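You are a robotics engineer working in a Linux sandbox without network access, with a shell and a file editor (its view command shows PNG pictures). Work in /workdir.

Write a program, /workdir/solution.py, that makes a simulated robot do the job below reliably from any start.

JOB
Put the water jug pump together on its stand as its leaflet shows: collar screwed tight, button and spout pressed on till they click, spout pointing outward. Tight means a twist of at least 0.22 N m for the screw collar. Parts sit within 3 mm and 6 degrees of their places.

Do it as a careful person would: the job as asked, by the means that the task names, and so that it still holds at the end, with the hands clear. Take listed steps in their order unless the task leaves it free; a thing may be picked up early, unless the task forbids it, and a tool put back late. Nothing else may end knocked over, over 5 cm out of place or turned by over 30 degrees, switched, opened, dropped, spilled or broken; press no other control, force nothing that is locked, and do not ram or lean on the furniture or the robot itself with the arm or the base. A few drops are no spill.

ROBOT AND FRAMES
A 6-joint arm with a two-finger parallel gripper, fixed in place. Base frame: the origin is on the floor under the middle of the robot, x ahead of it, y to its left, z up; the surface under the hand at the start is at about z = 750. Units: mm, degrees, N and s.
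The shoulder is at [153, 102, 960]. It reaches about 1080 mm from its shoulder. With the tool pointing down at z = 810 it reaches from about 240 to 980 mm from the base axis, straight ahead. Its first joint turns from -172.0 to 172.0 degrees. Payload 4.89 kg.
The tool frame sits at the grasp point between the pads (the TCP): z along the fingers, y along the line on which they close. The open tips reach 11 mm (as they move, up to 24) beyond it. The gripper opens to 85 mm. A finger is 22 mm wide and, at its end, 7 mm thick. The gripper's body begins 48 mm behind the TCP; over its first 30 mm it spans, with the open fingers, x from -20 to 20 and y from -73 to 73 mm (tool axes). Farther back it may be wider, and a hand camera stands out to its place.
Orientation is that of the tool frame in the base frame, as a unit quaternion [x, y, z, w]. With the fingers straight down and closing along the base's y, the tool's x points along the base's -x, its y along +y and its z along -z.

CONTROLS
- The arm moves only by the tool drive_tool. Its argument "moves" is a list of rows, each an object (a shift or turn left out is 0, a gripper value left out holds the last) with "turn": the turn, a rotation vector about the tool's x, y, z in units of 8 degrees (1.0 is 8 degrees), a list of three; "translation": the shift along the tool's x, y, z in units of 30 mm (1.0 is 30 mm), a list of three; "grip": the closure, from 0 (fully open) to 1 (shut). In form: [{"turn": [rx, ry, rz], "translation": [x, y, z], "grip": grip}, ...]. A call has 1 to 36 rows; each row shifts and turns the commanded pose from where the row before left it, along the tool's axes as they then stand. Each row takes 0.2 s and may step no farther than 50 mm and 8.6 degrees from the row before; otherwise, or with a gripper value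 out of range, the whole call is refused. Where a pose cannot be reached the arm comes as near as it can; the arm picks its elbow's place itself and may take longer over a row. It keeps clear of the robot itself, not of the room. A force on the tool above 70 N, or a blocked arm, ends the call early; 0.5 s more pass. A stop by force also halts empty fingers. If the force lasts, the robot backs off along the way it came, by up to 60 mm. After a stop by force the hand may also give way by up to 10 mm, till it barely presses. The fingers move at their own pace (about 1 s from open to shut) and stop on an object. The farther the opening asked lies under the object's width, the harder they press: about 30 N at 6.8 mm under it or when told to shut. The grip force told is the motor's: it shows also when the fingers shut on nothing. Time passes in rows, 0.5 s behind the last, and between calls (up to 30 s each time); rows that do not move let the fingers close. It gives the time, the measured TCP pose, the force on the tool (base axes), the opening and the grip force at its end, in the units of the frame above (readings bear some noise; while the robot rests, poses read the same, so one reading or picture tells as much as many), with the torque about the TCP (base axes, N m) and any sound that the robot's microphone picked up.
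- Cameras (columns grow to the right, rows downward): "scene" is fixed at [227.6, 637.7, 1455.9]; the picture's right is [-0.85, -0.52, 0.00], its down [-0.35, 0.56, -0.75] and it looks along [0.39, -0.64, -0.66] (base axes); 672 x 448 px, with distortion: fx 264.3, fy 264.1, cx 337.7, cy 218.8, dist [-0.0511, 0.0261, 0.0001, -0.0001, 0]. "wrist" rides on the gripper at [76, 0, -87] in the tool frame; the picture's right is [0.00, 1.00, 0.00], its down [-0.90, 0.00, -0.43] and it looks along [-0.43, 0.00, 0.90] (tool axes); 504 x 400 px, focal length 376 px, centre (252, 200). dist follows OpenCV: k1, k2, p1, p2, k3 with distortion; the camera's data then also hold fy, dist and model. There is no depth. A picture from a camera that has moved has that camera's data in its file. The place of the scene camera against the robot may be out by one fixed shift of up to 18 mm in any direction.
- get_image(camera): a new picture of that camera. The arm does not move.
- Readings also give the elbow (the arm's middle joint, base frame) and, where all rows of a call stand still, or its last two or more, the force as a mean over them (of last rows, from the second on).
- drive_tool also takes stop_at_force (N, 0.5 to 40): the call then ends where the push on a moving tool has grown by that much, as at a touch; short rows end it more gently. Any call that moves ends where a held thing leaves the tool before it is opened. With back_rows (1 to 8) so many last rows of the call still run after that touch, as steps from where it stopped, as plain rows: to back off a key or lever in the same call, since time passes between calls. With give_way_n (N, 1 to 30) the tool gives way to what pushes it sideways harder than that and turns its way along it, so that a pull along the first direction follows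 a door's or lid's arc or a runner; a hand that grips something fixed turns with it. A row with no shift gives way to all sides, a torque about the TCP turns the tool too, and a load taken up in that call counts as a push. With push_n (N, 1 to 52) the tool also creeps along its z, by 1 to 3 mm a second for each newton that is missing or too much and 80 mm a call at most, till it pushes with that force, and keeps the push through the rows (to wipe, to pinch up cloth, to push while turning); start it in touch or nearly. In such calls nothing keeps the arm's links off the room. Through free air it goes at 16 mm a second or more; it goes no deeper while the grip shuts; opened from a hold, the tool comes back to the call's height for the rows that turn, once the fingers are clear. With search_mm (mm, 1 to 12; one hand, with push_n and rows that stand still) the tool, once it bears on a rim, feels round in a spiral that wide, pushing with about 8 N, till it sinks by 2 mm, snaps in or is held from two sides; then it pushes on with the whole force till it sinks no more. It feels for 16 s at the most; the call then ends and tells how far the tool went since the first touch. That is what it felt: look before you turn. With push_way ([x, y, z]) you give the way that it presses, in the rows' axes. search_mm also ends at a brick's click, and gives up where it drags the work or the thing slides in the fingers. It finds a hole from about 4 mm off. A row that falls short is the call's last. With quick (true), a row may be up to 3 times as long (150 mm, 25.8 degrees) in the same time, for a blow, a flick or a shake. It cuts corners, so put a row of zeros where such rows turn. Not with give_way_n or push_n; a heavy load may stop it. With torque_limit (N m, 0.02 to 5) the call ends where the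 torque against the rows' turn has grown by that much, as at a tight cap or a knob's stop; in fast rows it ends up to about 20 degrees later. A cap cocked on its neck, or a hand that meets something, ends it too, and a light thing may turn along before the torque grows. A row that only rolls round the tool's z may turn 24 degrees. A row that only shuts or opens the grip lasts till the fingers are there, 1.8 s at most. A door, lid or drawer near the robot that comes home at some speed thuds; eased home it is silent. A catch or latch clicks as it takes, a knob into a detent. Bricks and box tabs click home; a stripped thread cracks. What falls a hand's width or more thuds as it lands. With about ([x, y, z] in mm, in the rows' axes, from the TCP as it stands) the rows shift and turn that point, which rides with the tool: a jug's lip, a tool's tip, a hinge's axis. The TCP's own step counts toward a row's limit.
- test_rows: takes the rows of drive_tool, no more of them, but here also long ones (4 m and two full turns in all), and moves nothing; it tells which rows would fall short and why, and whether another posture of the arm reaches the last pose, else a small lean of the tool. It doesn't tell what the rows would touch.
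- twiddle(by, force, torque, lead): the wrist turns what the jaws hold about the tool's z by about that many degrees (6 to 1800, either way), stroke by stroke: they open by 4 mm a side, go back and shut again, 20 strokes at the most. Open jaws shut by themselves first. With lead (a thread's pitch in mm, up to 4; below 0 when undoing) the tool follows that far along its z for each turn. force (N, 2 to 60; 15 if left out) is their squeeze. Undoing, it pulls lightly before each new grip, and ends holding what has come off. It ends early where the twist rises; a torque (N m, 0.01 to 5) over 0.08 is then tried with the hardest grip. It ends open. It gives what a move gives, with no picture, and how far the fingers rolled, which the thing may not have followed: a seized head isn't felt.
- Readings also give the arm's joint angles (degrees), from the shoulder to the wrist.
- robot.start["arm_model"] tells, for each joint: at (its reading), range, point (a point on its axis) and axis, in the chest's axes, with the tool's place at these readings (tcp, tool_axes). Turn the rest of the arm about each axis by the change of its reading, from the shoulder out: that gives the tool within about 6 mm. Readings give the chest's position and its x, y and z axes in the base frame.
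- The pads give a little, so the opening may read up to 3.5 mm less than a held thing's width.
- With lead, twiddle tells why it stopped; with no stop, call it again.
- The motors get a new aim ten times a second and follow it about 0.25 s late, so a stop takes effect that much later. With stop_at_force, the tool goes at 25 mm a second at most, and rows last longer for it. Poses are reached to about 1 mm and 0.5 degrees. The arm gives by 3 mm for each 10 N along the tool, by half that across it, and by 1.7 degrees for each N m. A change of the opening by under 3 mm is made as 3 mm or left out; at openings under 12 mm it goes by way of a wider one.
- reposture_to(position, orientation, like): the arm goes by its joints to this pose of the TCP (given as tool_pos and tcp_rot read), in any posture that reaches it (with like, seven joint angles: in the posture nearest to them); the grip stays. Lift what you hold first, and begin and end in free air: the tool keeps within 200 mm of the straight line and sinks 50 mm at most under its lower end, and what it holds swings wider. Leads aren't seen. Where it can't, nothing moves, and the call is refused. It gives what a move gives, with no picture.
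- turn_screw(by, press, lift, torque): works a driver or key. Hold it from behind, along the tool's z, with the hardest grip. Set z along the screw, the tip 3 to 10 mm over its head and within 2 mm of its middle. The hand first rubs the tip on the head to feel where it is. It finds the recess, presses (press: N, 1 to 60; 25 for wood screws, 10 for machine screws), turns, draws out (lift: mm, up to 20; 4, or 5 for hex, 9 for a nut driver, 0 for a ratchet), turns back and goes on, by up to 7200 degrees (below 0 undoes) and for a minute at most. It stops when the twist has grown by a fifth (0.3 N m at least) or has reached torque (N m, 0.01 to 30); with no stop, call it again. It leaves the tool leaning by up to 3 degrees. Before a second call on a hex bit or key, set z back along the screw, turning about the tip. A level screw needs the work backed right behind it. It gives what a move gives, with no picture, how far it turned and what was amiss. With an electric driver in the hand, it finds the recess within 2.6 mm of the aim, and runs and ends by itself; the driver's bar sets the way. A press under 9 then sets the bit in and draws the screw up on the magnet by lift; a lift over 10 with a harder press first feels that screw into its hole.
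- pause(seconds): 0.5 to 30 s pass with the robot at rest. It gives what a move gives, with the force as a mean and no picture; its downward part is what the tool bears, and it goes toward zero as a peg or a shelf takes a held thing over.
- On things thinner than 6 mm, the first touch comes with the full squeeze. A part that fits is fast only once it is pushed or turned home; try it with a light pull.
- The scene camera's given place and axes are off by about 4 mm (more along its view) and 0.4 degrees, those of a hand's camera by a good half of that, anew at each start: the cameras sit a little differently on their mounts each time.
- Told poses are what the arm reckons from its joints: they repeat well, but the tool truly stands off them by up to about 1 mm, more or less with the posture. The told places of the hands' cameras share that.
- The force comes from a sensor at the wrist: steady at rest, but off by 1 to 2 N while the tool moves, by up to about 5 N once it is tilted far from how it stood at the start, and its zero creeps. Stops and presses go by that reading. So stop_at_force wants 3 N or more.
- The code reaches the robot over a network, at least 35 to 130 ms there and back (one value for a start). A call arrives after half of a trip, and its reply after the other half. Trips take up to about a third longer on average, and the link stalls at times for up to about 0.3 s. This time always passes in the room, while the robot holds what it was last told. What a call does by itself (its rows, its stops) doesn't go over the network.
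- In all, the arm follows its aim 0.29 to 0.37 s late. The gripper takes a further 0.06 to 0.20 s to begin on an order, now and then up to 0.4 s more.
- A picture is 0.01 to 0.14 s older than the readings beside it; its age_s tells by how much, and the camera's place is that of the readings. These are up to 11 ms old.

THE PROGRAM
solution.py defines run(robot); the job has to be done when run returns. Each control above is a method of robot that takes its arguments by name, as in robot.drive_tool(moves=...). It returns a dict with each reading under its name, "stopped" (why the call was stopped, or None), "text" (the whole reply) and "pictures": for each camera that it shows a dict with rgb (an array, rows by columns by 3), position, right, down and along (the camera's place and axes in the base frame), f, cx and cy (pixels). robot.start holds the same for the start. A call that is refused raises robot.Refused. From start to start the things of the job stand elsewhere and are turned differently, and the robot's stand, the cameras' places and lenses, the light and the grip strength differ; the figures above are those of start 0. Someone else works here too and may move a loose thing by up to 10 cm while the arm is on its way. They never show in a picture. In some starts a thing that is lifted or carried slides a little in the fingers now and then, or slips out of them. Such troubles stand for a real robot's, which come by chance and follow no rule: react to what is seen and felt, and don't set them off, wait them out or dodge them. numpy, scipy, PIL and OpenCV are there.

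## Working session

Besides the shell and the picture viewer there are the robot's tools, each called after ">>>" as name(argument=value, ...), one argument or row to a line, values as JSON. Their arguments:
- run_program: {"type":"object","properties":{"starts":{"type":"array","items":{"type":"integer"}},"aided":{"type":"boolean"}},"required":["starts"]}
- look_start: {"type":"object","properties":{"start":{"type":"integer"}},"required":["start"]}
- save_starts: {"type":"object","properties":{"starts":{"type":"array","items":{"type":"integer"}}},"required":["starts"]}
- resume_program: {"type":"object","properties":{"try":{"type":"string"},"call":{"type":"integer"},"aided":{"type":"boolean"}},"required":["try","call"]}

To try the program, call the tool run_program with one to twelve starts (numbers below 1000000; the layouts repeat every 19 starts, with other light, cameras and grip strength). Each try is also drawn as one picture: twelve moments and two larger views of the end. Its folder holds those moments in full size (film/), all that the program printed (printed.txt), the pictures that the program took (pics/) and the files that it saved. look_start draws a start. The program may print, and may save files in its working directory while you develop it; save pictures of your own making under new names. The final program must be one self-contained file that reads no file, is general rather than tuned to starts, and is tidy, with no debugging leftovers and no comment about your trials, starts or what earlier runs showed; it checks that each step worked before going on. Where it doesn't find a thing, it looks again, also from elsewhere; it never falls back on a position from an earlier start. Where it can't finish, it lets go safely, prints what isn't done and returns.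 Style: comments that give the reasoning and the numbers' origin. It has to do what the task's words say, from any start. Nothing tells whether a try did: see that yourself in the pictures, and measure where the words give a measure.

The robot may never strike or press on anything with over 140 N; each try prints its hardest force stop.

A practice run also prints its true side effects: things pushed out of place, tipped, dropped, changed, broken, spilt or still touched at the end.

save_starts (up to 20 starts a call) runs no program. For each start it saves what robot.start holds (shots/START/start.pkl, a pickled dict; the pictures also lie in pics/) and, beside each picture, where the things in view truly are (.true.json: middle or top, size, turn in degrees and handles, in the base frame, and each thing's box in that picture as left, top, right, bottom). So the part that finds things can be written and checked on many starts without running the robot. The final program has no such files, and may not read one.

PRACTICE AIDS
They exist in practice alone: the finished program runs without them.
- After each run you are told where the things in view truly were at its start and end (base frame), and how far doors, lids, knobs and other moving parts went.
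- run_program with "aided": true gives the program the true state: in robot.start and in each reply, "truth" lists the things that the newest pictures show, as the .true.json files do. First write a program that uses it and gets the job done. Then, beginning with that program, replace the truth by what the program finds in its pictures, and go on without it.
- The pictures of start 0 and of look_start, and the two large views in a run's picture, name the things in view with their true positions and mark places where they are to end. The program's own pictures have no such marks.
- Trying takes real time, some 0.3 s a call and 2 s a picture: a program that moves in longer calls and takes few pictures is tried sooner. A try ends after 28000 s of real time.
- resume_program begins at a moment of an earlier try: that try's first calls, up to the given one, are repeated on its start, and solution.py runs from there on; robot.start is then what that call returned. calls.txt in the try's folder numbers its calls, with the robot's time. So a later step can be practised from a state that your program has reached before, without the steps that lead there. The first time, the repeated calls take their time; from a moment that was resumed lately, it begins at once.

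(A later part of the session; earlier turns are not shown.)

```bash
cd /workdir && ls -la . src dev runs && cat src/a_geom.py src/b_shape.py src/c_parts.py
```

```text
.:
total 60
drwxr-xr-x  8 agent agent  4096 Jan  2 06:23 .
drwxr-xr-x 22 root  root   4096 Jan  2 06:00 ..
drwxr-xr-x  2 agent agent  4096 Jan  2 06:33 dev
drwxr-xr-x  2 agent agent  4096 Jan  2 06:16 pics
drwxr-xr-x 11 agent agent  4096 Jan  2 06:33 runs
drwxr-xr-x 21 agent agent  4096 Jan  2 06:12 shots
-rw-r--r--  1 agent agent 24167 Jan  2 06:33 solution.py
drwxr-xr-x  2 agent agent  4096 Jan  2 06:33 src
drwxr-xr-x  3 agent agent  4096 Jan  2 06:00 start0
-rw-r--r--  1 agent agent   794 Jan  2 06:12 tab.py

dev:
total 64
drwxr-xr-x 2 agent agent 4096 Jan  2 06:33 .
drwxr-xr-x 8 agent agent 4096 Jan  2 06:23 ..
-rw-r--r-- 1 agent agent 1978 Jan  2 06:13 base.py
-rw-r--r-- 1 agent agent  425 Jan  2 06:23 cal0.py
-rw-r--r-- 1 agent agent  801 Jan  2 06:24 cal1.py
-rw-r--r-- 1 agent agent 2496 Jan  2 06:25 cal2.py
-rw-r--r-- 1 agent agent 2284 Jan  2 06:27 cal3.py
-rw-r--r-- 1 agent agent 1022 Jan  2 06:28 cal4.py
-rw-r--r-- 1 agent agent  432 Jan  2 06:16 crop.py
-rw-r--r-- 1 agent agent 2667 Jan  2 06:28 geo.py
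-rw-r--r-- 1 agent agent 1916 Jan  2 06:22 grid.py
-rw-r--r-- 1 agent agent 1294 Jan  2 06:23 lib.py
-rw-r--r-- 1 agent agent 1322 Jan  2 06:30 p1.py
-rw-r--r-- 1 agent agent 1262 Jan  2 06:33 p2.py
-rw-r--r-- 1 agent agent 3633 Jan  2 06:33 proto.py
-rw-r--r-- 1 agent agent  688 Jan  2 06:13 sheet.py

runs:
total 44
drwxr-xr-x 11 agent agent 4096 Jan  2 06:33 .
drwxr-xr-x  8 agent agent 4096 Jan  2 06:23 ..
drwxr-xr-x  3 agent agent 4096 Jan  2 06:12 002_start1
drwxr-xr-x  4 agent agent 4096 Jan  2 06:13 003_start1
drwxr-xr-x  4 agent agent 4096 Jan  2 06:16 004_start1
drwxr-xr-x  4 agent agent 4096 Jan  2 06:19 005_start1
drwxr-xr-x  4 agent agent 4096 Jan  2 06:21 006_start1
drwxr-xr-x  4 agent agent 4096 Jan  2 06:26 007_start18
drwxr-xr-x  4 agent agent 4096 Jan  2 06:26 007_start9
drwxr-xr-x  4 agent agent 4096 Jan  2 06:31 008_start1
drwxr-xr-x  4 agent agent 4096 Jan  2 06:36 009_start14

src:
total 36
drwxr-xr-x 2 agent agent 4096 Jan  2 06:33 .
drwxr-xr-x 8 agent agent 4096 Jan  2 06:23 ..
-rw-r--r-- 1 agent agent 1440 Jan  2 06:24 a_geom.py
-rw-r--r-- 1 agent agent 6040 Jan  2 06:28 b_shape.py
-rw-r--r-- 1 agent agent 3337 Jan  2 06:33 c_parts.py
-rw-r--r-- 1 agent agent 6042 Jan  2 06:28 d_vision.py
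-rw-r--r-- 1 agent agent 2413 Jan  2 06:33 e_arm.py
import cv2
import numpy as np
from scipy.spatial import cKDTree
from scipy.spatial.transform import Rotation

# ---------------------------------------------------------------------------
# Poses are 4 x 4 matrices; lengths in mm, angles in degrees.
# ---------------------------------------------------------------------------
EX, EY, EZ = np.eye(3)


def pose(at=(0, 0, 0), turn=None):
    m = np.eye(4)
    m[:3, 3] = at
    if turn is not None:
        m[:3, :3] = turn
    return m


def spin(vector):
    return Rotation.from_rotvec(vector, degrees=True).as_matrix()


def turn_of(matrix):
    return Rotation.from_matrix(matrix[:3, :3]).as_rotvec(degrees=True)


def inv(m):
    return pose(-m[:3, :3].T @ m[:3, 3], m[:3, :3].T)


def apply(m, points):
    return np.asarray(points, float) @ m[:3, :3].T + m[:3, 3]


def norm(v):
    return np.linalg.norm(v, axis=-1)


def unit(v):
    return v / np.maximum(norm(v), 1e-9)[..., None]


def wrap(angle):
    return (angle + 180.0) % 360.0 - 180.0


def heading(v):
    return float(np.degrees(np.arctan2(v[1], v[0])))


def angle_between(a, b):
    return float(np.degrees(np.arctan2(norm(np.cross(a, b)), a @ b)))


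def swing(a, b):
    """The shortest turn that takes direction a to direction b."""
    return spin(unit(np.cross(a, b)) * angle_between(a, b))


def tilt_of(m):
    return angle_between(m[:3, 2], EZ)


def upright(at, yaw=0.0):
    return pose(at, spin(EZ * yaw))


# ---------------------------------------------------------------------------
# Shapes: what a thing's outline looks like from any side.
# ---------------------------------------------------------------------------
class Shape:
    """A rigid thing made of turned pieces, prisms and pipes."""
    SPACING = 2.5  # between outline points, about 5 px in a close view

    def __init__(self):
        self.creases = np.zeros((0, 6))  # sharp edges: point, tangent
        self.hoops = np.zeros((0, 8))    # round walls: middle, axis, radius, slope
        self.skin = np.zeros((0, 3))     # points all over the surface
        self.solids = []
        self.thin = False

    def _along(self, a, b):
        count = max(1, round(norm(b - a) / self.SPACING))
        return a + ((np.arange(count) + 0.5) / count)[:, None] * (b - a)

    def _circle(self, radius):
        count = max(8, round(2 * np.pi * radius / self.SPACING))
        a = np.arange(count) * 2 * np.pi / count
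        return np.c_[np.cos(a), np.sin(a), 0 * a]

    @staticmethod
    def _section(polygon):
        """A test for points in a polygon that is shrunk by 0.5 mm, so that an edge does not hide itself."""
        low = polygon.min(0) - 2
        mask = np.zeros(((polygon.max(0) + 2 - low) * 4).astype(int)[::-1], np.uint8)
        cv2.fillPoly(mask, [np.round((polygon - low) * 4).astype(np.int32)], 1)
        mask = cv2.erode(mask, np.ones((5, 5), np.uint8)) > 0
        return lambda a, b: mask[np.clip((b - low[1]) * 4 + 0.5, 0, mask.shape[0] - 1).astype(int),
                                 np.clip((a - low[0]) * 4 + 0.5, 0, mask.shape[1] - 1).astype(int)]

    def lathe(self, profile, rims, at=(0, 0, 0)):
        """A turned piece. profile: (r, z) corners, anticlockwise; rims: those that show as edges."""
        profile, at = np.array(profile, float), np.array(at, float)
        for r, z in rims:
            u = self._circle(r)
            self.creases = np.r_[self.creases, np.c_[at + r * u + z * EZ, np.cross(EZ, u)]]
        for a, b in zip(profile, np.roll(profile, -1, 0)):
            for r, z in self._along(a, b):
                self.skin = np.r_[self.skin, at + r * self._circle(r) + z * EZ]
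                if r > 0 and b[1] - a[1] > 0.5 * norm(b - a) and norm(b - a) > 1.9:
                    self.hoops = np.r_[self.hoops, [[*(at + z * EZ), *EZ, r, (b[0] - a[0]) / (b[1] - a[1])]]]
        within = self._section(np.where(profile == 0, [-2, 0], profile))
        self.solids.append(lambda p: within(np.hypot(p[..., 0] - at[0], p[..., 1] - at[1]), p[..., 2] - at[2]))
        return self

    def prism(self, section, x0, x1, edges=True):
        """A bar along x with the given (y, z) section."""
        section = np.array(section, float)
        for a, b in zip(section, np.roll(section, -1, 0)):
            for p, q in (([x0, *a], [x0, *b]), ([x1, *a], [x1, *b]), ([x0, *a], [x1, *a])):
                points = self._along(np.array(p), np.array(q))
                self.skin = np.r_[self.skin, points]
                if edges:
                    self.creases = np.r_[self.creases, np.c_[points, 0 * points + unit(np.subtract(q, p))]]
        within = self._section(section)
        self.solids.append(lambda p: within(p[..., 1], p[..., 2]) & (p[..., 0] > x0 + 0.5) & (p[..., 0] < x1 - 0.5))
        return self

    def pipe(self, path, radius):
        """A round pipe along a line of points."""
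        path = np.array(path, float)
        middles = []
        for a, b in zip(path[:-1], path[1:]):
            axis = unit(b - a)
            for middle in self._along(a, b):
                middles.append(middle)
                self.hoops = np.r_[self.hoops, [[*middle, *axis, radius, 0]]]
                self.skin = np.r_[self.skin, middle + radius * self._circle(radius) @ swing(EZ, axis).T]
        tree = cKDTree(middles[1:-1])
        self.solids.append(lambda p: tree.query(p, distance_upper_bound=radius)[0] < radius - 0.5)
        return self

    def wire(self, path):
        """A wire: so thin that it shows as one line and hides nothing."""
        self.creases = np.c_[path, unit(np.gradient(path, axis=0))]
        self.skin, self.thin = path, True
        return self

    def holds(self, points):
        """Which points (shape's frame) lie in the material."""
        return np.any([solid(points) for solid in self.solids] + [np.zeros(points.shape[:-1], bool)], 0)

    def hides(self, points, eye):
        """Which points this shape hides from the eye (all in the shape's frame)."""
        low, high = self.skin.min(0), self.skin.max(0)
        ray = unit(eye - points)
        near, far = np.sort([(low - points) / (ray + 1e-9), (high - points) / (ray + 1e-9)], 0)
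        near, far = np.maximum(near.max(1), 1.2), np.minimum(far.min(1), norm(eye - points))
        hidden, some = np.zeros(len(points), bool), far > near
        if some.any():
            steps = np.minimum(near[some, None] + np.arange(0, (far - near).max(), 1.2), far[some, None])
            hidden[some] = self.holds(points[some, None] + steps[..., None] * ray[some, None]).any(1)
        return hidden

    def outline(self, eye):
        """Points and tangents of all edges that the eye (shape's frame) sees."""
        middle, axis, radius, slope = self.hoops[:, :3], self.hoops[:, 3:6], self.hoops[:, 6], self.hoops[:, 7]
        height = ((eye - middle) * axis).sum(1)
        across = eye - middle - height[:, None] * axis
        cosine = (radius + slope * height) / np.maximum(norm(across), 1e-6)  # where a ray grazes the wall
        grazed, edges = np.abs(cosine) < 0.95, [self.creases]
        for side in (1, -1):
            sine = side * np.sqrt(np.maximum(1 - cosine ** 2, 0))
            out = cosine[:, None] * unit(across) + sine[:, None] * np.cross(axis, unit(across))
            edges.append(np.c_[middle + radius[:, None] * out, unit(axis + slope[:, None] * out)][grazed])
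        edges = np.concatenate(edges)
        edges = edges[~self.hides(edges[:, :3], eye)]
        return edges[:, :3], edges[:, 3:]


# ---------------------------------------------------------------------------
# The things of the job. Sizes were measured in close pictures, to about 0.2 mm.
# Each part's z runs up its axis from its foot; x points to the pump's outlet.
# ---------------------------------------------------------------------------
def bar(half_width, z0, z1):
    return [(-half_width, z0), (half_width, z0), (half_width, z1), (-half_width, z1)]


def coil():
    """Nine right-hand turns, of which the first and the last lie nearly flat."""
    turns = np.arange(0, 9, 1 / 32)
    z = np.interp(turns, [0, 0.5, 1, 1.5, 7.5, 8, 8.5, 9], [0.7, 0.8, 2.2, 6.2, 58.3, 62.7, 64, 64.3])
    return np.c_[13.7 * np.cos(2 * np.pi * turns), 13.7 * np.sin(2 * np.pi * turns), z]


PRONG = [(19.1, 24), (19.1, 80), (10.8, 80), (7.85, 75.4), (7.85, 58)]
FOLDS = 13.1 + 8.1 * np.arange(5)

STAND = (Shape()
         .lathe([(20.5, 24), (27.7, 24), (27.7, 62.4), (26, 65.2), (21.2, 65.2), (20.5, 62)],
                [(26, 65.2), (21.2, 65.2), (27.7, 62.4), (27.7, 24)])
         .prism(PRONG + [(-y, z) for y, z in PRONG[::-1]], 36.3, 48.5)
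         .prism(bar(75, 0, 23.2), -79.8, 110.2))
BUNG = Shape().lathe([(8.8, 0), (18.3, 0), (19.8, 7.9), (26.8, 7.9), (26.8, 16), (8.8, 16)],
                     [(26.8, 16), (8.8, 16), (26.8, 7.9), (18.3, 0), (8.8, 0)])
BODY = (Shape()
        .lathe([(28.7, 0), (32.2, 0), (32.2, 29.4), (30.3, 34.9), (24.7, 34.9), (24.7, 45), (25.2, 46), (25.2, 57),
                (22.8, 57), (22.8, 34), (8, 34), (6.5, 32), (6.5, 28), (28.7, 28)],
               [(25.2, 57), (22.8, 57), (32.2, 0), (28.7, 0), (30.3, 34.9), (24.7, 34.9), (6.5, 32)])
        .lathe([(0, 17.7), (9.4, 17.7), (9.4, 40.8), (6.6, 40.8), (6.6, 22), (0, 22)],
               [(9.4, 40.8), (6.6, 40.8), (9.4, 17.7)], at=(64.8, 0, 0))
        .prism(bar(6.7, 18.4, 25.8), 32, 56))
RISER = Shape().lathe([(0, 0), (5.2, 0), (6, 3), (6, 45.6), (11.1, 45.6), (11.1, 48.6), (6, 48.6), (6, 66), (5, 68), (0, 68)],
                      [(3.6, 68), (11.1, 48.6), (11.1, 45.6), (5.2, 0)])
RING = Shape().lathe([(6.35, 0), (11, 0), (11, 14), (6.35, 14)], [(11, 14), (6.35, 14), (11, 0), (6.35, 0)])
SPRING = Shape().wire(coil())
BELLOWS = Shape().lathe([(18.9, 0), (19.3, 0), (21.3, 2), (21.3, 6), (24.6, 6), (24.6, 9), (17.6, 9)]
                        + [corner for z in FOLDS for corner in ((20.6, z), (17.6, z + 4))]
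                        + [(17.6, 51), (18.9, 51), (18.9, 53.8), (4.9, 53.8), (4.9, 62.5), (4, 64), (0, 64),
                           (0, 49), (15.5, 49), (15.5, 3)],
                        [(19.1, 0), (24.6, 6), (24.6, 9), (18.9, 51), (18.9, 53.8), (3.8, 64)] + [(20.6, z) for z in FOLDS])
COLLAR = Shape().lathe([(26, 0), (28.8, 0), (28.8, 20), (21.1, 20), (21.1, 18), (26, 18)],
                       [(28.8, 20), (21.1, 20), (28.8, 0), (26, 0)])
BUTTON = Shape().lathe([(0, 0), (24.6, 0), (24.6, 14.8), (23, 16.3), (12, 18.3), (0, 19)], [(24.6, 0), (24.5, 14.8)])
SPOUT = (Shape()
         .lathe([(0, 0), (5, 0), (6, 2), (6, 15), (9.2, 15), (9.2, 34.6), (0, 34.6)], [(9.2, 15), (9.2, 34.6), (5, 0)])
         .pipe([(x, 0, z) for x, z in ((0, 34.6), (0, 63.8), (1, 69.5), (4, 74.4), (8.5, 78), (14, 79.7), (50.5, 84.3),
                                       (55.8, 84), (60.6, 82), (64.5, 78.4), (66.9, 73.8), (71.1, 60.4))], 5.25))
```

```bash
cd /workdir && cat src/d_vision.py src/e_arm.py dev/proto.py dev/p2.py dev/lib.py
```

```text
# ---------------------------------------------------------------------------
# Seeing: shapes are fitted to the edges in pictures of the hand camera.
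# ---------------------------------------------------------------------------
class View:
    """One picture with its camera, its brightness slopes and the pixels that the fingers cover."""

    def __init__(self, picture, gap=None):
        self.rgb, self.f = picture["rgb"], picture["f"]
        self.centre = np.array([picture["cx"], picture["cy"]]) - 0.5  # pixel middles lie at whole numbers
        axes = np.array([picture[k] for k in ("right", "down", "along")]).T
        self.told = pose(picture["position"], Rotation.from_matrix(axes).as_matrix())
        self.camera = self.told
        image = cv2.GaussianBlur(self.rgb.astype(np.float32), (0, 0), 0.7)
        image *= 128 / np.percentile(image, 60)
        self.slope = [cv2.Sobel(image, -1, 1 - k, k, scale=1 / 8) for k in (0, 1)]
        # The median slope is that of the grain; an edge counts half when it is 3 times as steep.
        self.faint = max(3 * float(np.median(norm(self.slope[0]))), 2.5)
        self.clear = np.zeros(self.rgb.shape[:2], np.uint8)
        self.clear[2:-2, 2:-2] = 1

    def pixels(self, points):
        """Pixels of points given in the camera's frame."""
        return self.centre + self.f * points[..., :2] / np.maximum(points[..., 2:], 1.0)

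    def shows(self, uv):
        i = np.clip(np.round(uv).astype(int), 0, np.array(self.clear.shape[::-1]) - 1)
        return self.clear[i[..., 1], i[..., 0]] > 0

    def edges(self, shape, place, others=()):
        """The visible outline of a shape at a place in the camera's frame: points, pixels, normals."""
        points, tangents = shape.outline(inv(place)[:3, 3])
        points, tangents = apply(place, points), tangents @ place[:3, :3].T
        uv = self.pixels(points)
        run = self.pixels(points + 0.1 * tangents) - uv
        keep = self.shows(uv) & (norm(run) > 0.03 * self.f / points[:, 2])  # not seen end on
        for other, where in others:
            back = inv(where) @ self.camera
            keep[keep] = ~other.hides(apply(back, points[keep]), back[:3, 3])
        return points[keep], uv[keep], unit(run[keep])[:, ::-1] * [1, -1]

    def across(self, uv, normals, offsets, thin):
        """How much of an edge (thin: of a line) lies at each offset along each normal."""
        nx, ny = normals[:, 0, None, None], normals[:, 1, None, None]

        def slopes(shifts):
            at = (uv[:, None, None] + shifts[:, None, None] * normals[:, None, None]
                  + np.array([-1.5, 0, 1.5])[:, None] * (normals[:, ::-1] * [-1, 1])[:, None, None])
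            at = at.astype(np.float32).reshape(len(uv), -1, 2)
            return np.array([cv2.remap(s, at, None, cv2.INTER_LINEAR).reshape(len(uv), -1, 3, 3).mean(2)
                             for s in self.slope])
        gx, gy = (slopes(offsets - 1.5) - slopes(offsets + 1.5)) / 2 if thin else slopes(offsets)
        return np.maximum(norm(gx * nx + gy * ny) - norm(gx * ny - gy * nx), 0)

    def match(self, uv, normals, reach, thin):
        """For each outline pixel the offset to the likeliest edge nearby, and how clear that is (0 to 1)."""
        offsets = np.arange(-reach - 1, reach + 1.01, 0.5)
        g = self.across(uv, normals, offsets, thin)
        before, mid, after = g[:, :-2], g[:, 1:-1], g[:, 2:]
        clarity = mid ** 2 / (mid ** 2 + self.faint ** 2) * ((mid >= before) & (mid > after))
        merit = clarity * mid ** 0.25 * np.exp(-(offsets[1:-1] / reach) ** 2 * 1.5)
        pick = np.arange(len(uv)), merit.argmax(1)
        bend = np.minimum(before[pick] - 2 * mid[pick] + after[pick], -1e-6)
        return offsets[1:-1][pick[1]] + np.clip(0.25 * (before - after)[pick] / bend, -0.3, 0.3), clarity[pick]


def adjust(shape, views, place, spread, reaches=(8, 5, 3, 2, 2), others=()):
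    """Least squares on the edges. place(x, view) is the shape's pose in that view's camera;
    x starts at 0 with the given spread. Returns x and the share of the outline that lies on edges."""
    spread = np.array(spread, float)
    x, share = np.zeros(len(spread)), 0.0
    for reach in reaches:
        rows, misses, clarity = [], [], []
        for view in views:
            now = place(x, view)
            points, uv, normals = view.edges(shape, now, others)
            if len(uv) < 8:
                continue
            own = apply(inv(now), points)
            rows.append(np.array([((view.pixels(apply(place(x + d, view), own)) - uv) * normals).sum(1) / 0.01
                                  for d in 0.01 * np.eye(len(x))]).T)
            miss, clear = view.match(uv, normals, reach, shape.thin)
            misses.append(miss)
            clarity.append(clear)
        if not rows:
            return x, 0.0
        rows, misses, clarity = map(np.concatenate, (rows, misses, clarity))
        step = np.zeros(len(x))
        for _ in range(5):
            # Neighbouring points err together, hence the factor 0.25 against the spread.
            weight = 0.25 * clarity / (1 + ((misses - rows @ step) / (0.3 * reach)) ** 2) / (0.3 * reach) ** 2
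            step = np.linalg.solve(rows.T * weight @ rows + np.diag(spread ** -2.0),
                                   rows.T @ (weight * misses) - x / spread ** 2)
        x = x + step
        share = float(np.mean(clarity * np.exp(-((misses - rows @ step) / 1.2) ** 2)))
    return x, share


def nudged(start, x, middle):
    """A pose shifted by x[:3] and turned by x[3:6] (its own axes) about a point of its own."""
    return start @ pose(middle + x[:3], spin(x[3:6])) @ pose(-middle)


def fit(shape, views, start, spread=(10, 10, 10, 15, 15, 15), **options):
    """The pose near start in which the shape fits the views best, and the share that fits."""
    middle = EZ * shape.skin[:, 2].mean()
    x, share = adjust(shape, views, lambda x, view: inv(view.camera) @ nudged(start, x, middle), spread, **options)
    return nudged(start, x, middle), share


# ---------------------------------------------------------------------------
# The arm.
# ---------------------------------------------------------------------------
DOWN = np.diag([-1.0, 1.0, -1.0])  # fingers down, camera towards the robot
FULL_GAP = 85.3


def tip_reach(gap):
    """How far the tips reach beyond the TCP: they swing on 55 mm links, 24 mm out when shut, 11 when open."""
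    return 24.2 - 55 + np.sqrt(55 ** 2 - (gap / 2 - 7) ** 2)


def between(a, b, share):
    return pose(a[:3, 3] + share * (b[:3, 3] - a[:3, 3]), a[:3, :3] @ spin(share * turn_of(inv(a) @ b)))


class Arm:
    def __init__(self, robot):
        self.robot, self.reply = robot, robot.start
        self.aim = self.tcp  # rows count from the commanded pose, so it is tracked here

    @property
    def tcp(self):
        return pose(self.reply["tool_pos"], Rotation.from_quat(self.reply["tcp_rot"]).as_matrix())

    @property
    def gap(self):
        return self.reply["finger_gap"]

    @property
    def force(self):
        return np.array(self.reply["wrist_force"])

    def rows(self, path, step, turn=8.0):
        rows, last = [], self.aim
        for goal in path:
            start = last
            count = int(max(norm(goal[:3, 3] - start[:3, 3]) / step, norm(turn_of(inv(start) @ goal)) / turn)) + 1
            for i in range(count):
                now = between(start, goal, (i + 1) / count)
                change = inv(last) @ now
                rows.append({"translation": (change[:3, 3] / 30).tolist(), "turn": (turn_of(change) / 8).tolist()})
                last = now
        return rows

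    def drive(self, rows, **options):
        self.reply = self.robot.drive_tool(moves=rows, **options)
        for row in rows:
            self.aim = self.aim @ pose(np.multiply(row.get("translation", [0, 0, 0]), 30),
                                       spin(np.multiply(row.get("turn", [0, 0, 0]), 8)))
        off = inv(self.aim) @ self.tcp
        if self.reply["stopped"] or norm(off[:3, 3]) > 2.5 or norm(turn_of(off)) > 1:
            self.aim = self.tcp
        return not self.reply["stopped"]

    def move(self, *path, step=45.0, turn=8.0, **options):
        rows = self.rows(path, step, turn)
        return all(self.drive(rows[i:i + 36], **options) for i in range(0, len(rows), 36))

    def open_to(self, gap):
        self.drive([{"grip": float(np.clip(1 - gap / FULL_GAP, 0, 1))}])

import pickle
np.set_printoptions(precision=2,suppress=True,linewidth=160)
MOUNT=pose((77.05,-0.15,-86.25),np.array([[0,1,0],[-0.9024,0,-0.4309],[-0.4309,0,0.9024]]).T)
class P:
    def __init__(s,robot):
        s.r=robot; s.a=Arm(robot); s.cal=np.eye(4); s.log=[]
        s.truth={t['name']:t for t in robot.start.get('truth',[])}
    def look(s,tag=''):
        r=s.r.get_image(camera='wrist'); v=View(r['pictures']['wrist']); v.camera=v.told@s.cal
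        s.truth.update({t['name']:t for t in r.get('truth',[])})
        s.log.append((tag,r['pictures']['wrist'],s.a.gap,s.cal)); return v
    def tool(s,at,yaw=0): return pose(at,spin(EZ*yaw)@DOWN)
    def say(s,tag): r=s.a.reply; print(tag,s.a.tcp[:3,3],'F',r['wrist_force'],'T',r['ft_torque'],'gap',r['finger_gap'],r['gripper_force'],r['stopped'],[l for l in r['text'].split('\n') if not any(l.startswith(k) for k in ('clock','tool_pos','tcp_rot','wrist_f','ft_t','finger','gripper','joint','elbow','chest','stopped'))])
    def up(s,z=960): T=s.a.aim.copy(); T[2,3]=z; s.a.move(T)
    def calibrate(s):
        t=s.truth['pump stand']; T=upright((*t['centre'][:2],750),t['yaw'])@pose((-15.2,0,0))
        V=[]
        s.a.move(s.tool(T[:3,3]+[0,0,220]))
        for h,y in ((220,0),(125,0),(125,80),(125,-80)):
            s.a.move(s.tool(T[:3,3]+[0,0,h],y)); V.append(s.look('cal'))
        x,sh=adjust(STAND,V,lambda x,v: inv(v.told@pose(x[4:7],spin(x[7:])))@T@upright(x[:3],x[3]),[3,3,.3,3,2,2,2,.3,.3,.3])
        s.cal=pose(x[4:7],spin(x[7:])); s.stand=T@upright(x[:3],x[3]); print('cal',x,sh,s.stand[:3,3])
    def locate(s,name,shape,h,off=(0,0,0),yaws=(0,)):
        t=s.truth[name]; c=np.array(t['centre'],float)
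        s.a.move(s.tool((c[0],c[1],960)))
        s.look(); t=s.truth[name]; c=np.array(t['centre'],float)
        V=[]
        for y in (50,0):
            s.a.move(s.tool(c+[0,0,h/2+60],y)); V.append(s.look(name))
        T,sh=max((fit(shape,V,upright(c,t['yaw']+y)@pose(np.array(off)-[0,0,h/2]),spread=(2,2,1,1,1,10),reaches=(5,3,2,2)) for y in yaws),key=lambda r:r[1])
        print(name,T[:3,3],tilt_of(T),sh); return T
    def pick(s,T,ztip,width,yaw=0,x=0,open_=None,squeeze=8):
        G=s.tool(apply(T,[x,0,ztip])+[0,0,tip_reach(width)],yaw)
        s.a.open_to(open_ or min(85,width+16))
        s.a.move(pose((0,0,50))@G); s.a.move(G,stop_at_force=5); s.say('at')
        s.a.open_to(width-squeeze); s.say('grip')
        held=inv(s.a.tcp)@T
        s.a.move(pose((0,0,30))@G,step=10); s.up(1000); s.say('lifted')
        return held
    def inhand(s,shape,held,tag):
        v=s.look(tag); tool=v.told@inv(MOUNT)
        T,sh=fit(shape,[v],tool@held,spread=(1,.5,1,1,3,2),reaches=(5,3,2,2))
        d=inv(held)@inv(tool)@T; print('inhand',d[:3,3],turn_of(d),sh)
        return inv(tool)@T
    def seat(s,held,z,above,yaw=0,x=0,force=6,keyed=False,over=4):
        goal=s.stand@pose((x,0,z))
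        if not keyed:
            G=s.tool((0,0,0),yaw); R=swing((G@held)[:3,2],EZ)@(G@held)[:3,:3]; goal=pose(goal[:3,3],R)
        G=goal@inv(held)
        H=pose((0,0,above))@G; U=H.copy(); U[2,3]=max(1000,H[2,3])
        s.a.move(U,H); s.look('above')
        s.a.move(pose((0,0,-over))@G,step=3,stop_at_force=force); s.say('seat')
        print('part z',(s.a.tcp@held)[2,3]-s.stand[2,3],'xy',(inv(s.stand)@s.a.tcp@held)[:2,3]); s.look('seated')
    def press(s,n,rows=6,**k):
        s.a.drive([{}]*rows,push_n=n,**k); s.say('push%d'%n); s.a.aim=s.a.tcp
    def release(s,by,name):
        s.a.open_to(s.a.gap+by); s.say('open'); s.a.move(pose((0,0,50))@s.a.aim,step=10); s.a.open_to(85); s.look('after'); print('TRUE',s.truth[name]); s.up(1000)
def run(robot):
    s=P(robot)
    try: job(s)
    finally: pickle.dump(s.log,open('log.pkl','wb'))
def job(s):
    a=s.a; s.calibrate(); s.up(); sy=heading(s.stand[:3,0])
    T=s.locate('neck bung',BUNG,16); h=s.pick(T,8.5,53.5); h=s.inhand(BUNG,h,'bung held')
    s.seat(h,57.3,25,yaw=sy+180); s.press(15); print((a.tcp@h)[2,3]-750); s.release(8,'neck bung')
    T=s.locate('pump body',BODY,57,(-21,0,0)); h=s.pick(T,37,50,yaw=wrap(heading(T[:3,0])+180)); h=s.inhand(BODY,h,'body held')
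    s.seat(h,40,45,keyed=True); s.press(15); print((a.tcp@h)[2,3]-750); s.release(8,'pump body')
    zb=s.truth['pump body']['foot_top_z'][0]-750
    T=s.locate('riser tube',RISER,68); h=s.pick(T,52,12); h=s.inhand(RISER,h,'riser held')
    s.seat(h,zb+34-45.6,75); s.press(10); print((a.tcp@h)[2,3]-750); s.release(5,'riser tube')
    T=s.locate('valve ring',RING,14); h=s.pick(T,7,22); h=s.inhand(RING,h,'ring held')
    s.seat(h,zb+37,35,over=0); s.release(4,'valve ring')
    T=s.locate('pump spring',SPRING,65); h=s.pick(T,40,29); h=s.inhand(SPRING,h,'spring held')
    s.seat(h,zb+34,35); s.release(8,'pump spring')
    T=s.locate('pump bellows',BELLOWS,64); h=s.pick(T,30,41); h=s.inhand(BELLOWS,h,'bellows held')
    s.seat(h,zb+51,60); s.release(8,'pump bellows')
import glob,pickle,json,time,sys,os
for _f in sorted(glob.glob('/workdir/src/[a-e]_*.py')): exec(compile(open(_f).read(),_f,'exec'))
def overlay(view,items,sc=3,pad=12,others=(),gamma=0.75):
    pts=[view.edges(s,inv(view.camera)@T,others)[1] for s,T in items]
    allp=np.concatenate(pts)
    if not len(allp): return np.zeros((50,50,3),np.uint8)
    lo=np.maximum(allp.min(0)-pad,0).astype(int); hi=(allp.max(0)+pad).astype(int)
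    im=view.rgb[lo[1]:hi[1],lo[0]:hi[0],::-1]
    im=cv2.resize((255*(im/255.)**gamma).astype(np.uint8),None,fx=sc,fy=sc,interpolation=cv2.INTER_CUBIC)
    for k,uv in enumerate(pts):
        for p in uv: cv2.circle(im,tuple(np.round(((p-lo+0.5)*sc-0.5)*8).astype(int)),8,[(0,255,0),(255,0,255),(0,255,255)][k%3],-1,cv2.LINE_AA,3)
    return im[::-1,::-1].copy()
def sheet(ims,out,W=1900):
    rows=[[]]
    for i in ims:
        if sum(j.shape[1] for j in rows[-1])+i.shape[1]>W and rows[-1]: rows.append([])
        rows[-1].append(i)
    R=[]
    for r in rows:
        h=max(i.shape[0] for i in r); x=np.hstack([np.pad(i,((0,h-i.shape[0]),(0,0),(0,0))) for i in r]); R.append(x)
    w=max(r.shape[1] for r in R)
    cv2.imwrite(out,np.vstack([np.pad(r,((0,0),(0,w-r.shape[1]),(0,0))) for r in R]))
np.set_printoptions(precision=2,suppress=True,linewidth=160)
```

```bash
cd /workdir && ls runs/009_start14 runs/009_start14/film && cat runs/009_start14/printed.txt | cut -c1-260
```

```text
runs/009_start14:
calls.txt
film
film.png
log.pkl
pics
printed.txt
solution.py

runs/009_start14/film:
00_0s.png
01_19s.png
02_35s.png
03_52s.png
04_73s.png
05_84s.png
06_101s.png
07_123s.png
08_147s.png
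09_174s.png
10_194s.png
11_216s.png
cal [ 1.17  0.79 -0.13 -0.49  0.76  3.37 -4.84  0.    0.07 -0.04] 0.7534641508901574 [654.25  97.87 749.87]
neck bung [684.22 524.73 749.66] 0.5081338932674843 0.4734800940054847
at [684.4 524.3 779.2] F [-0.1, -0.4, 0.8] T [0.05, -0.02, 0.01] gap 69.2 0.1 None []
grip [684.4 524.3 779.2] F [-0.4, -0.2, 0.5] T [0.02, -0.05, 0.0] gap 45.2 0.1 None ['mean force: [-0.23, -0.21, 0.61]']
lifted [ 684.5  524.7 1001.1] F [-0.3, -0.2, 0.2] T [0.03, -0.03, -0.01] gap 45.2 0.0 None []
inhand [-0.42 -0.09  0.04] [ 0.07  0.   -0.  ] 0.1526952520877533
seat [653.9  97.5 837.1] F [-0.7, -0.3, 1.6] T [0.04, -0.02, 0.01] gap 45.2 0.0 stopped in row 10: the force on the tool changed by as much as was asked; the commanded pose now lies on the row's line, as far along as the tool got []
part z 57.726935216593006 xy [ 0.66 -0.14]
push15 [654.3  97.4 836.9] F [-2.5, -0.1, 14.4] T [0.05, 0.25, -0.01] gap 46.0 2.4 None ['mean force: [-2.17, -0.17, 12.82]']
57.398038835201874
open [654.3  97.4 837. ] F [-0.3, -0.2, 0.5] T [0.02, -0.04, 0.0] gap 54.5 0.0 None ['mean force: [-0.15, -0.16, 0.68]']
TRUE {'name': 'neck bung', 'centre': [603.0, 549.0, 758.0], 'size': [53.0, 53.0, 16.0], 'yaw': 89.0, 'tilt': 0, 'foot_top_z': [750.0, 766.0]}
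pump body [571.13 242.55 757.59] 0.31577498938524723 0.7613997809730773
at [571.6 242.3 815.5] F [-0.6, 0.0, 0.4] T [-0.01, -0.07, -0.01] gap 66.4 0.1 None []
grip [571.6 242.3 815.5] F [-0.2, -0.4, 0.7] T [0.05, -0.04, 0.01] gap 50.0 25.7 None ['mean force: [-0.45, -0.28, 0.73]']
lifted [ 570.6  243.  1000.1] F [-0.2, -0.3, -0.1] T [0.02, -0.03, -0.01] gap 50.0 25.2 None []
inhand [ 0.12 -0.55  0.6 ] [0.09 0.07 0.41] 0.7403725875758131
seat [654.8  98.7 846.1] F [-0.7, 1.3, 5.1] T [0.0, 0.11, -0.01] gap 50.0 25.3 None []
part z 38.93081974361837 xy [-0.17  0.68]
push15 [655.2 100.  844.3] F [-2.9, 4.6, 13.7] T [0.14, 0.14, 0.02] gap 50.0 25.9 None ['mean force: [-2.61, 4.06, 11.64]']
36.99904941085401
open [655.1 100.  844.4] F [0.1, -0.3, 0.7] T [0.07, 0.01, 0.0] gap 58.0 0.0 None ['mean force: [-0.01, -0.38, 0.77]']
TRUE {'name': 'pump body', 'centre': [652.0, 79.0, 817.0], 'size': [106.0, 64.0, 57.0], 'yaw': -96.0, 'tilt': 5, 'foot_top_z': [784.0, 850.0]}
riser tube [438.54 275.92 750.47] 0.10028716733854123 0.639938521579515
at [439.6 276.2 825.6] F [-0.1, -0.6, 0.4] T [0.08, -0.01, 0.01] gap 27.6 0.1 None []
grip [439.4 276.1 825.6] F [-0.1, -0.7, 1.0] T [0.09, 0.0, 0.0] gap 12.0 25.2 None ['mean force: [-0.21, -0.61, 0.91]']
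lifted [438.6 276.5 999. ] F [-0.3, -0.6, -0.2] T [0.08, -0.04, -0.01] gap 12.0 25.2 None []
inhand [0.24 0.02 0.3 ] [-0.02 -0.27 -0.  ] 0.49783997763580046
seat [656.   98.5 852.4] F [0.1, -0.3, 1.1] T [0.09, 0.0, 0.0] gap 12.0 25.0 stopped in row 26: the force on the tool changed by as much as was asked; the commanded pose now lies on the row's line, as far along as the tool got []
part z 27.699017683798047 xy [-0.51  1.02]
push10 [656.   98.6 852.3] F [-3.3, 2.3, 10.3] T [0.02, 0.08, -0.05] gap 12.0 24.9 None ['mean force: [-2.6, 2.11, 9.14]']
27.471943072401473
open [655.9  98.8 852.4] F [-0.1, 0.5, 1.3] T [0.09, -0.02, 0.01] gap 15.9 0.1 None ['mean force: [-0.04, 0.25, 1.33]']
TRUE {'name': 'riser tube', 'centre': [656.0, 99.0, 858.0], 'size': [22.0, 22.0, 68.0], 'yaw': 76.0, 'tilt': 3, 'foot_top_z': [823.0, 892.0]}
valve ring [779.24 327.61 749.91] 0.12018209428232093 0.10404438199881125
at [784.2 327.9 834.8] F [-1.2, -1.6, 4.4] T [0.07, 0.14, 0.0] gap 33.5 0.1 stopped in row 1: the force on the tool changed by as much as was asked; the commanded pose now lies on the row's line, as far along as the tool got []
grip [784.7 327.9 833. ] F [0.1, -0.2, 0.1] T [0.02, 0.01, -0.01] gap 12.8 0.1 None ['mean force: [-0.25, -0.49, 1.79]']
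lifted [782.8 329.9 983.9] F [-0.1, -0.3, 0.0] T [0.03, -0.01, -0.03] gap 12.8 0.1 None []
inhand [-1.14 -0.25  0.41] [ 0.15  1.19 -0.01] 0.11550699136346904
seat [658.3  98.  904.1] F [-0.2, -0.6, 0.5] T [0.08, -0.02, 0.0] gap 12.8 0.0 None []
part z 71.50113392621199 xy [-0.04 -0.95]
open [658.3  98.  904.1] F [-0.3, -0.6, 0.8] T [0.08, -0.03, 0.02] gap 16.8 0.1 None ['mean force: [-0.24, -0.53, 0.65]']
TRUE {'name': 'valve ring', 'centre': [782.0, 324.0, 757.0], 'size': [22.0, 22.0, 14.0], 'yaw': 111.0, 'tilt': 0, 'foot_top_z': [750.0, 764.0]}
pump spring [496.92 161.34 750.49] 0.49843321147743486 0.6074287332703262
at [496.4 162.3 815.7] F [0.1, -0.6, 0.7] T [0.07, 0.04, -0.01] gap 45.2 0.0 None []
grip [496.4 162.3 815.8] F [0.3, -0.5, 0.6] T [0.06, 0.05, -0.01] gap 29.6 32.4 None ['mean force: [0.2, -0.49, 0.56]']
lifted [ 496.8  161.4 1001.9] F [0.2, -0.4, -0.1] T [0.04, 0.05, -0.02] gap 29.6 31.8 None []
inhand [ 0.21  0.25 -0.28] [-0.43 -0.85 -0.02] 0.588629708430939
seat [652.2  99.1 880. ] F [-0.1, -0.3, 0.4] T [0.03, -0.01, 0.01] gap 29.6 32.3 None []
part z 64.5212043746393 xy [-0.97 -1.59]
open [652.2  99.1 880. ] F [0.2, 0.0, 0.4] T [-0.01, 0.03, 0.01] gap 37.6 0.0 None ['mean force: [-0.04, 0.0, 0.18]']
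TRUE {'name': 'pump spring', 'centre': [653.0, 102.0, 807.0], 'size': [30.0, 30.0, 65.0], 'yaw': -55.0, 'tilt': 0, 'foot_top_z': [775.0, 840.0]}
pump bellows [ 530.43 -227.21  757.69] 0.3689040151279783 0.5808102220652835
at [ 530.8 -227.3  809.6] F [-0.1, -0.3, 0.5] T [0.04, 0.01, -0.01] gap 56.8 0.0 None []
grip [ 530.8 -227.3  809.7] F [-0.3, -0.6, 0.4] T [0.07, -0.03, -0.02] gap 39.6 19.6 None ['mean force: [-0.03, -0.45, 0.55]']
lifted [ 530.5 -226.9  999.4] F [0.0, 0.4, 0.0] T [-0.06, 0.02, -0.02] gap 39.6 19.9 None []
inhand [ 0.16 -0.27  0.55] [-0.22  0.25  0.06] 0.6235502977618065
seat [655.1  97.3 891.7] F [0.3, 0.0, 1.6] T [0.04, 0.01, -0.02] gap 39.6 19.6 stopped in row 22: the force on the tool changed by as much as was asked; the commanded pose now lies on the row's line, as far along as the tool got []
part z 90.36362959413111 xy [0.59 0.83]
open [655.   97.3 891.7] F [0.0, -0.3, 0.5] T [0.04, 0.02, -0.02] gap 48.0 0.0 None ['mean force: [-0.03, -0.35, 0.65]']
TRUE {'name': 'pump bellows', 'centre': [652.0, 98.0, 844.0], 'size': [49.0, 49.0, 64.0], 'yaw': -71.0, 'tilt': 6, 'foot_top_z': [809.0, 880.0]}
```

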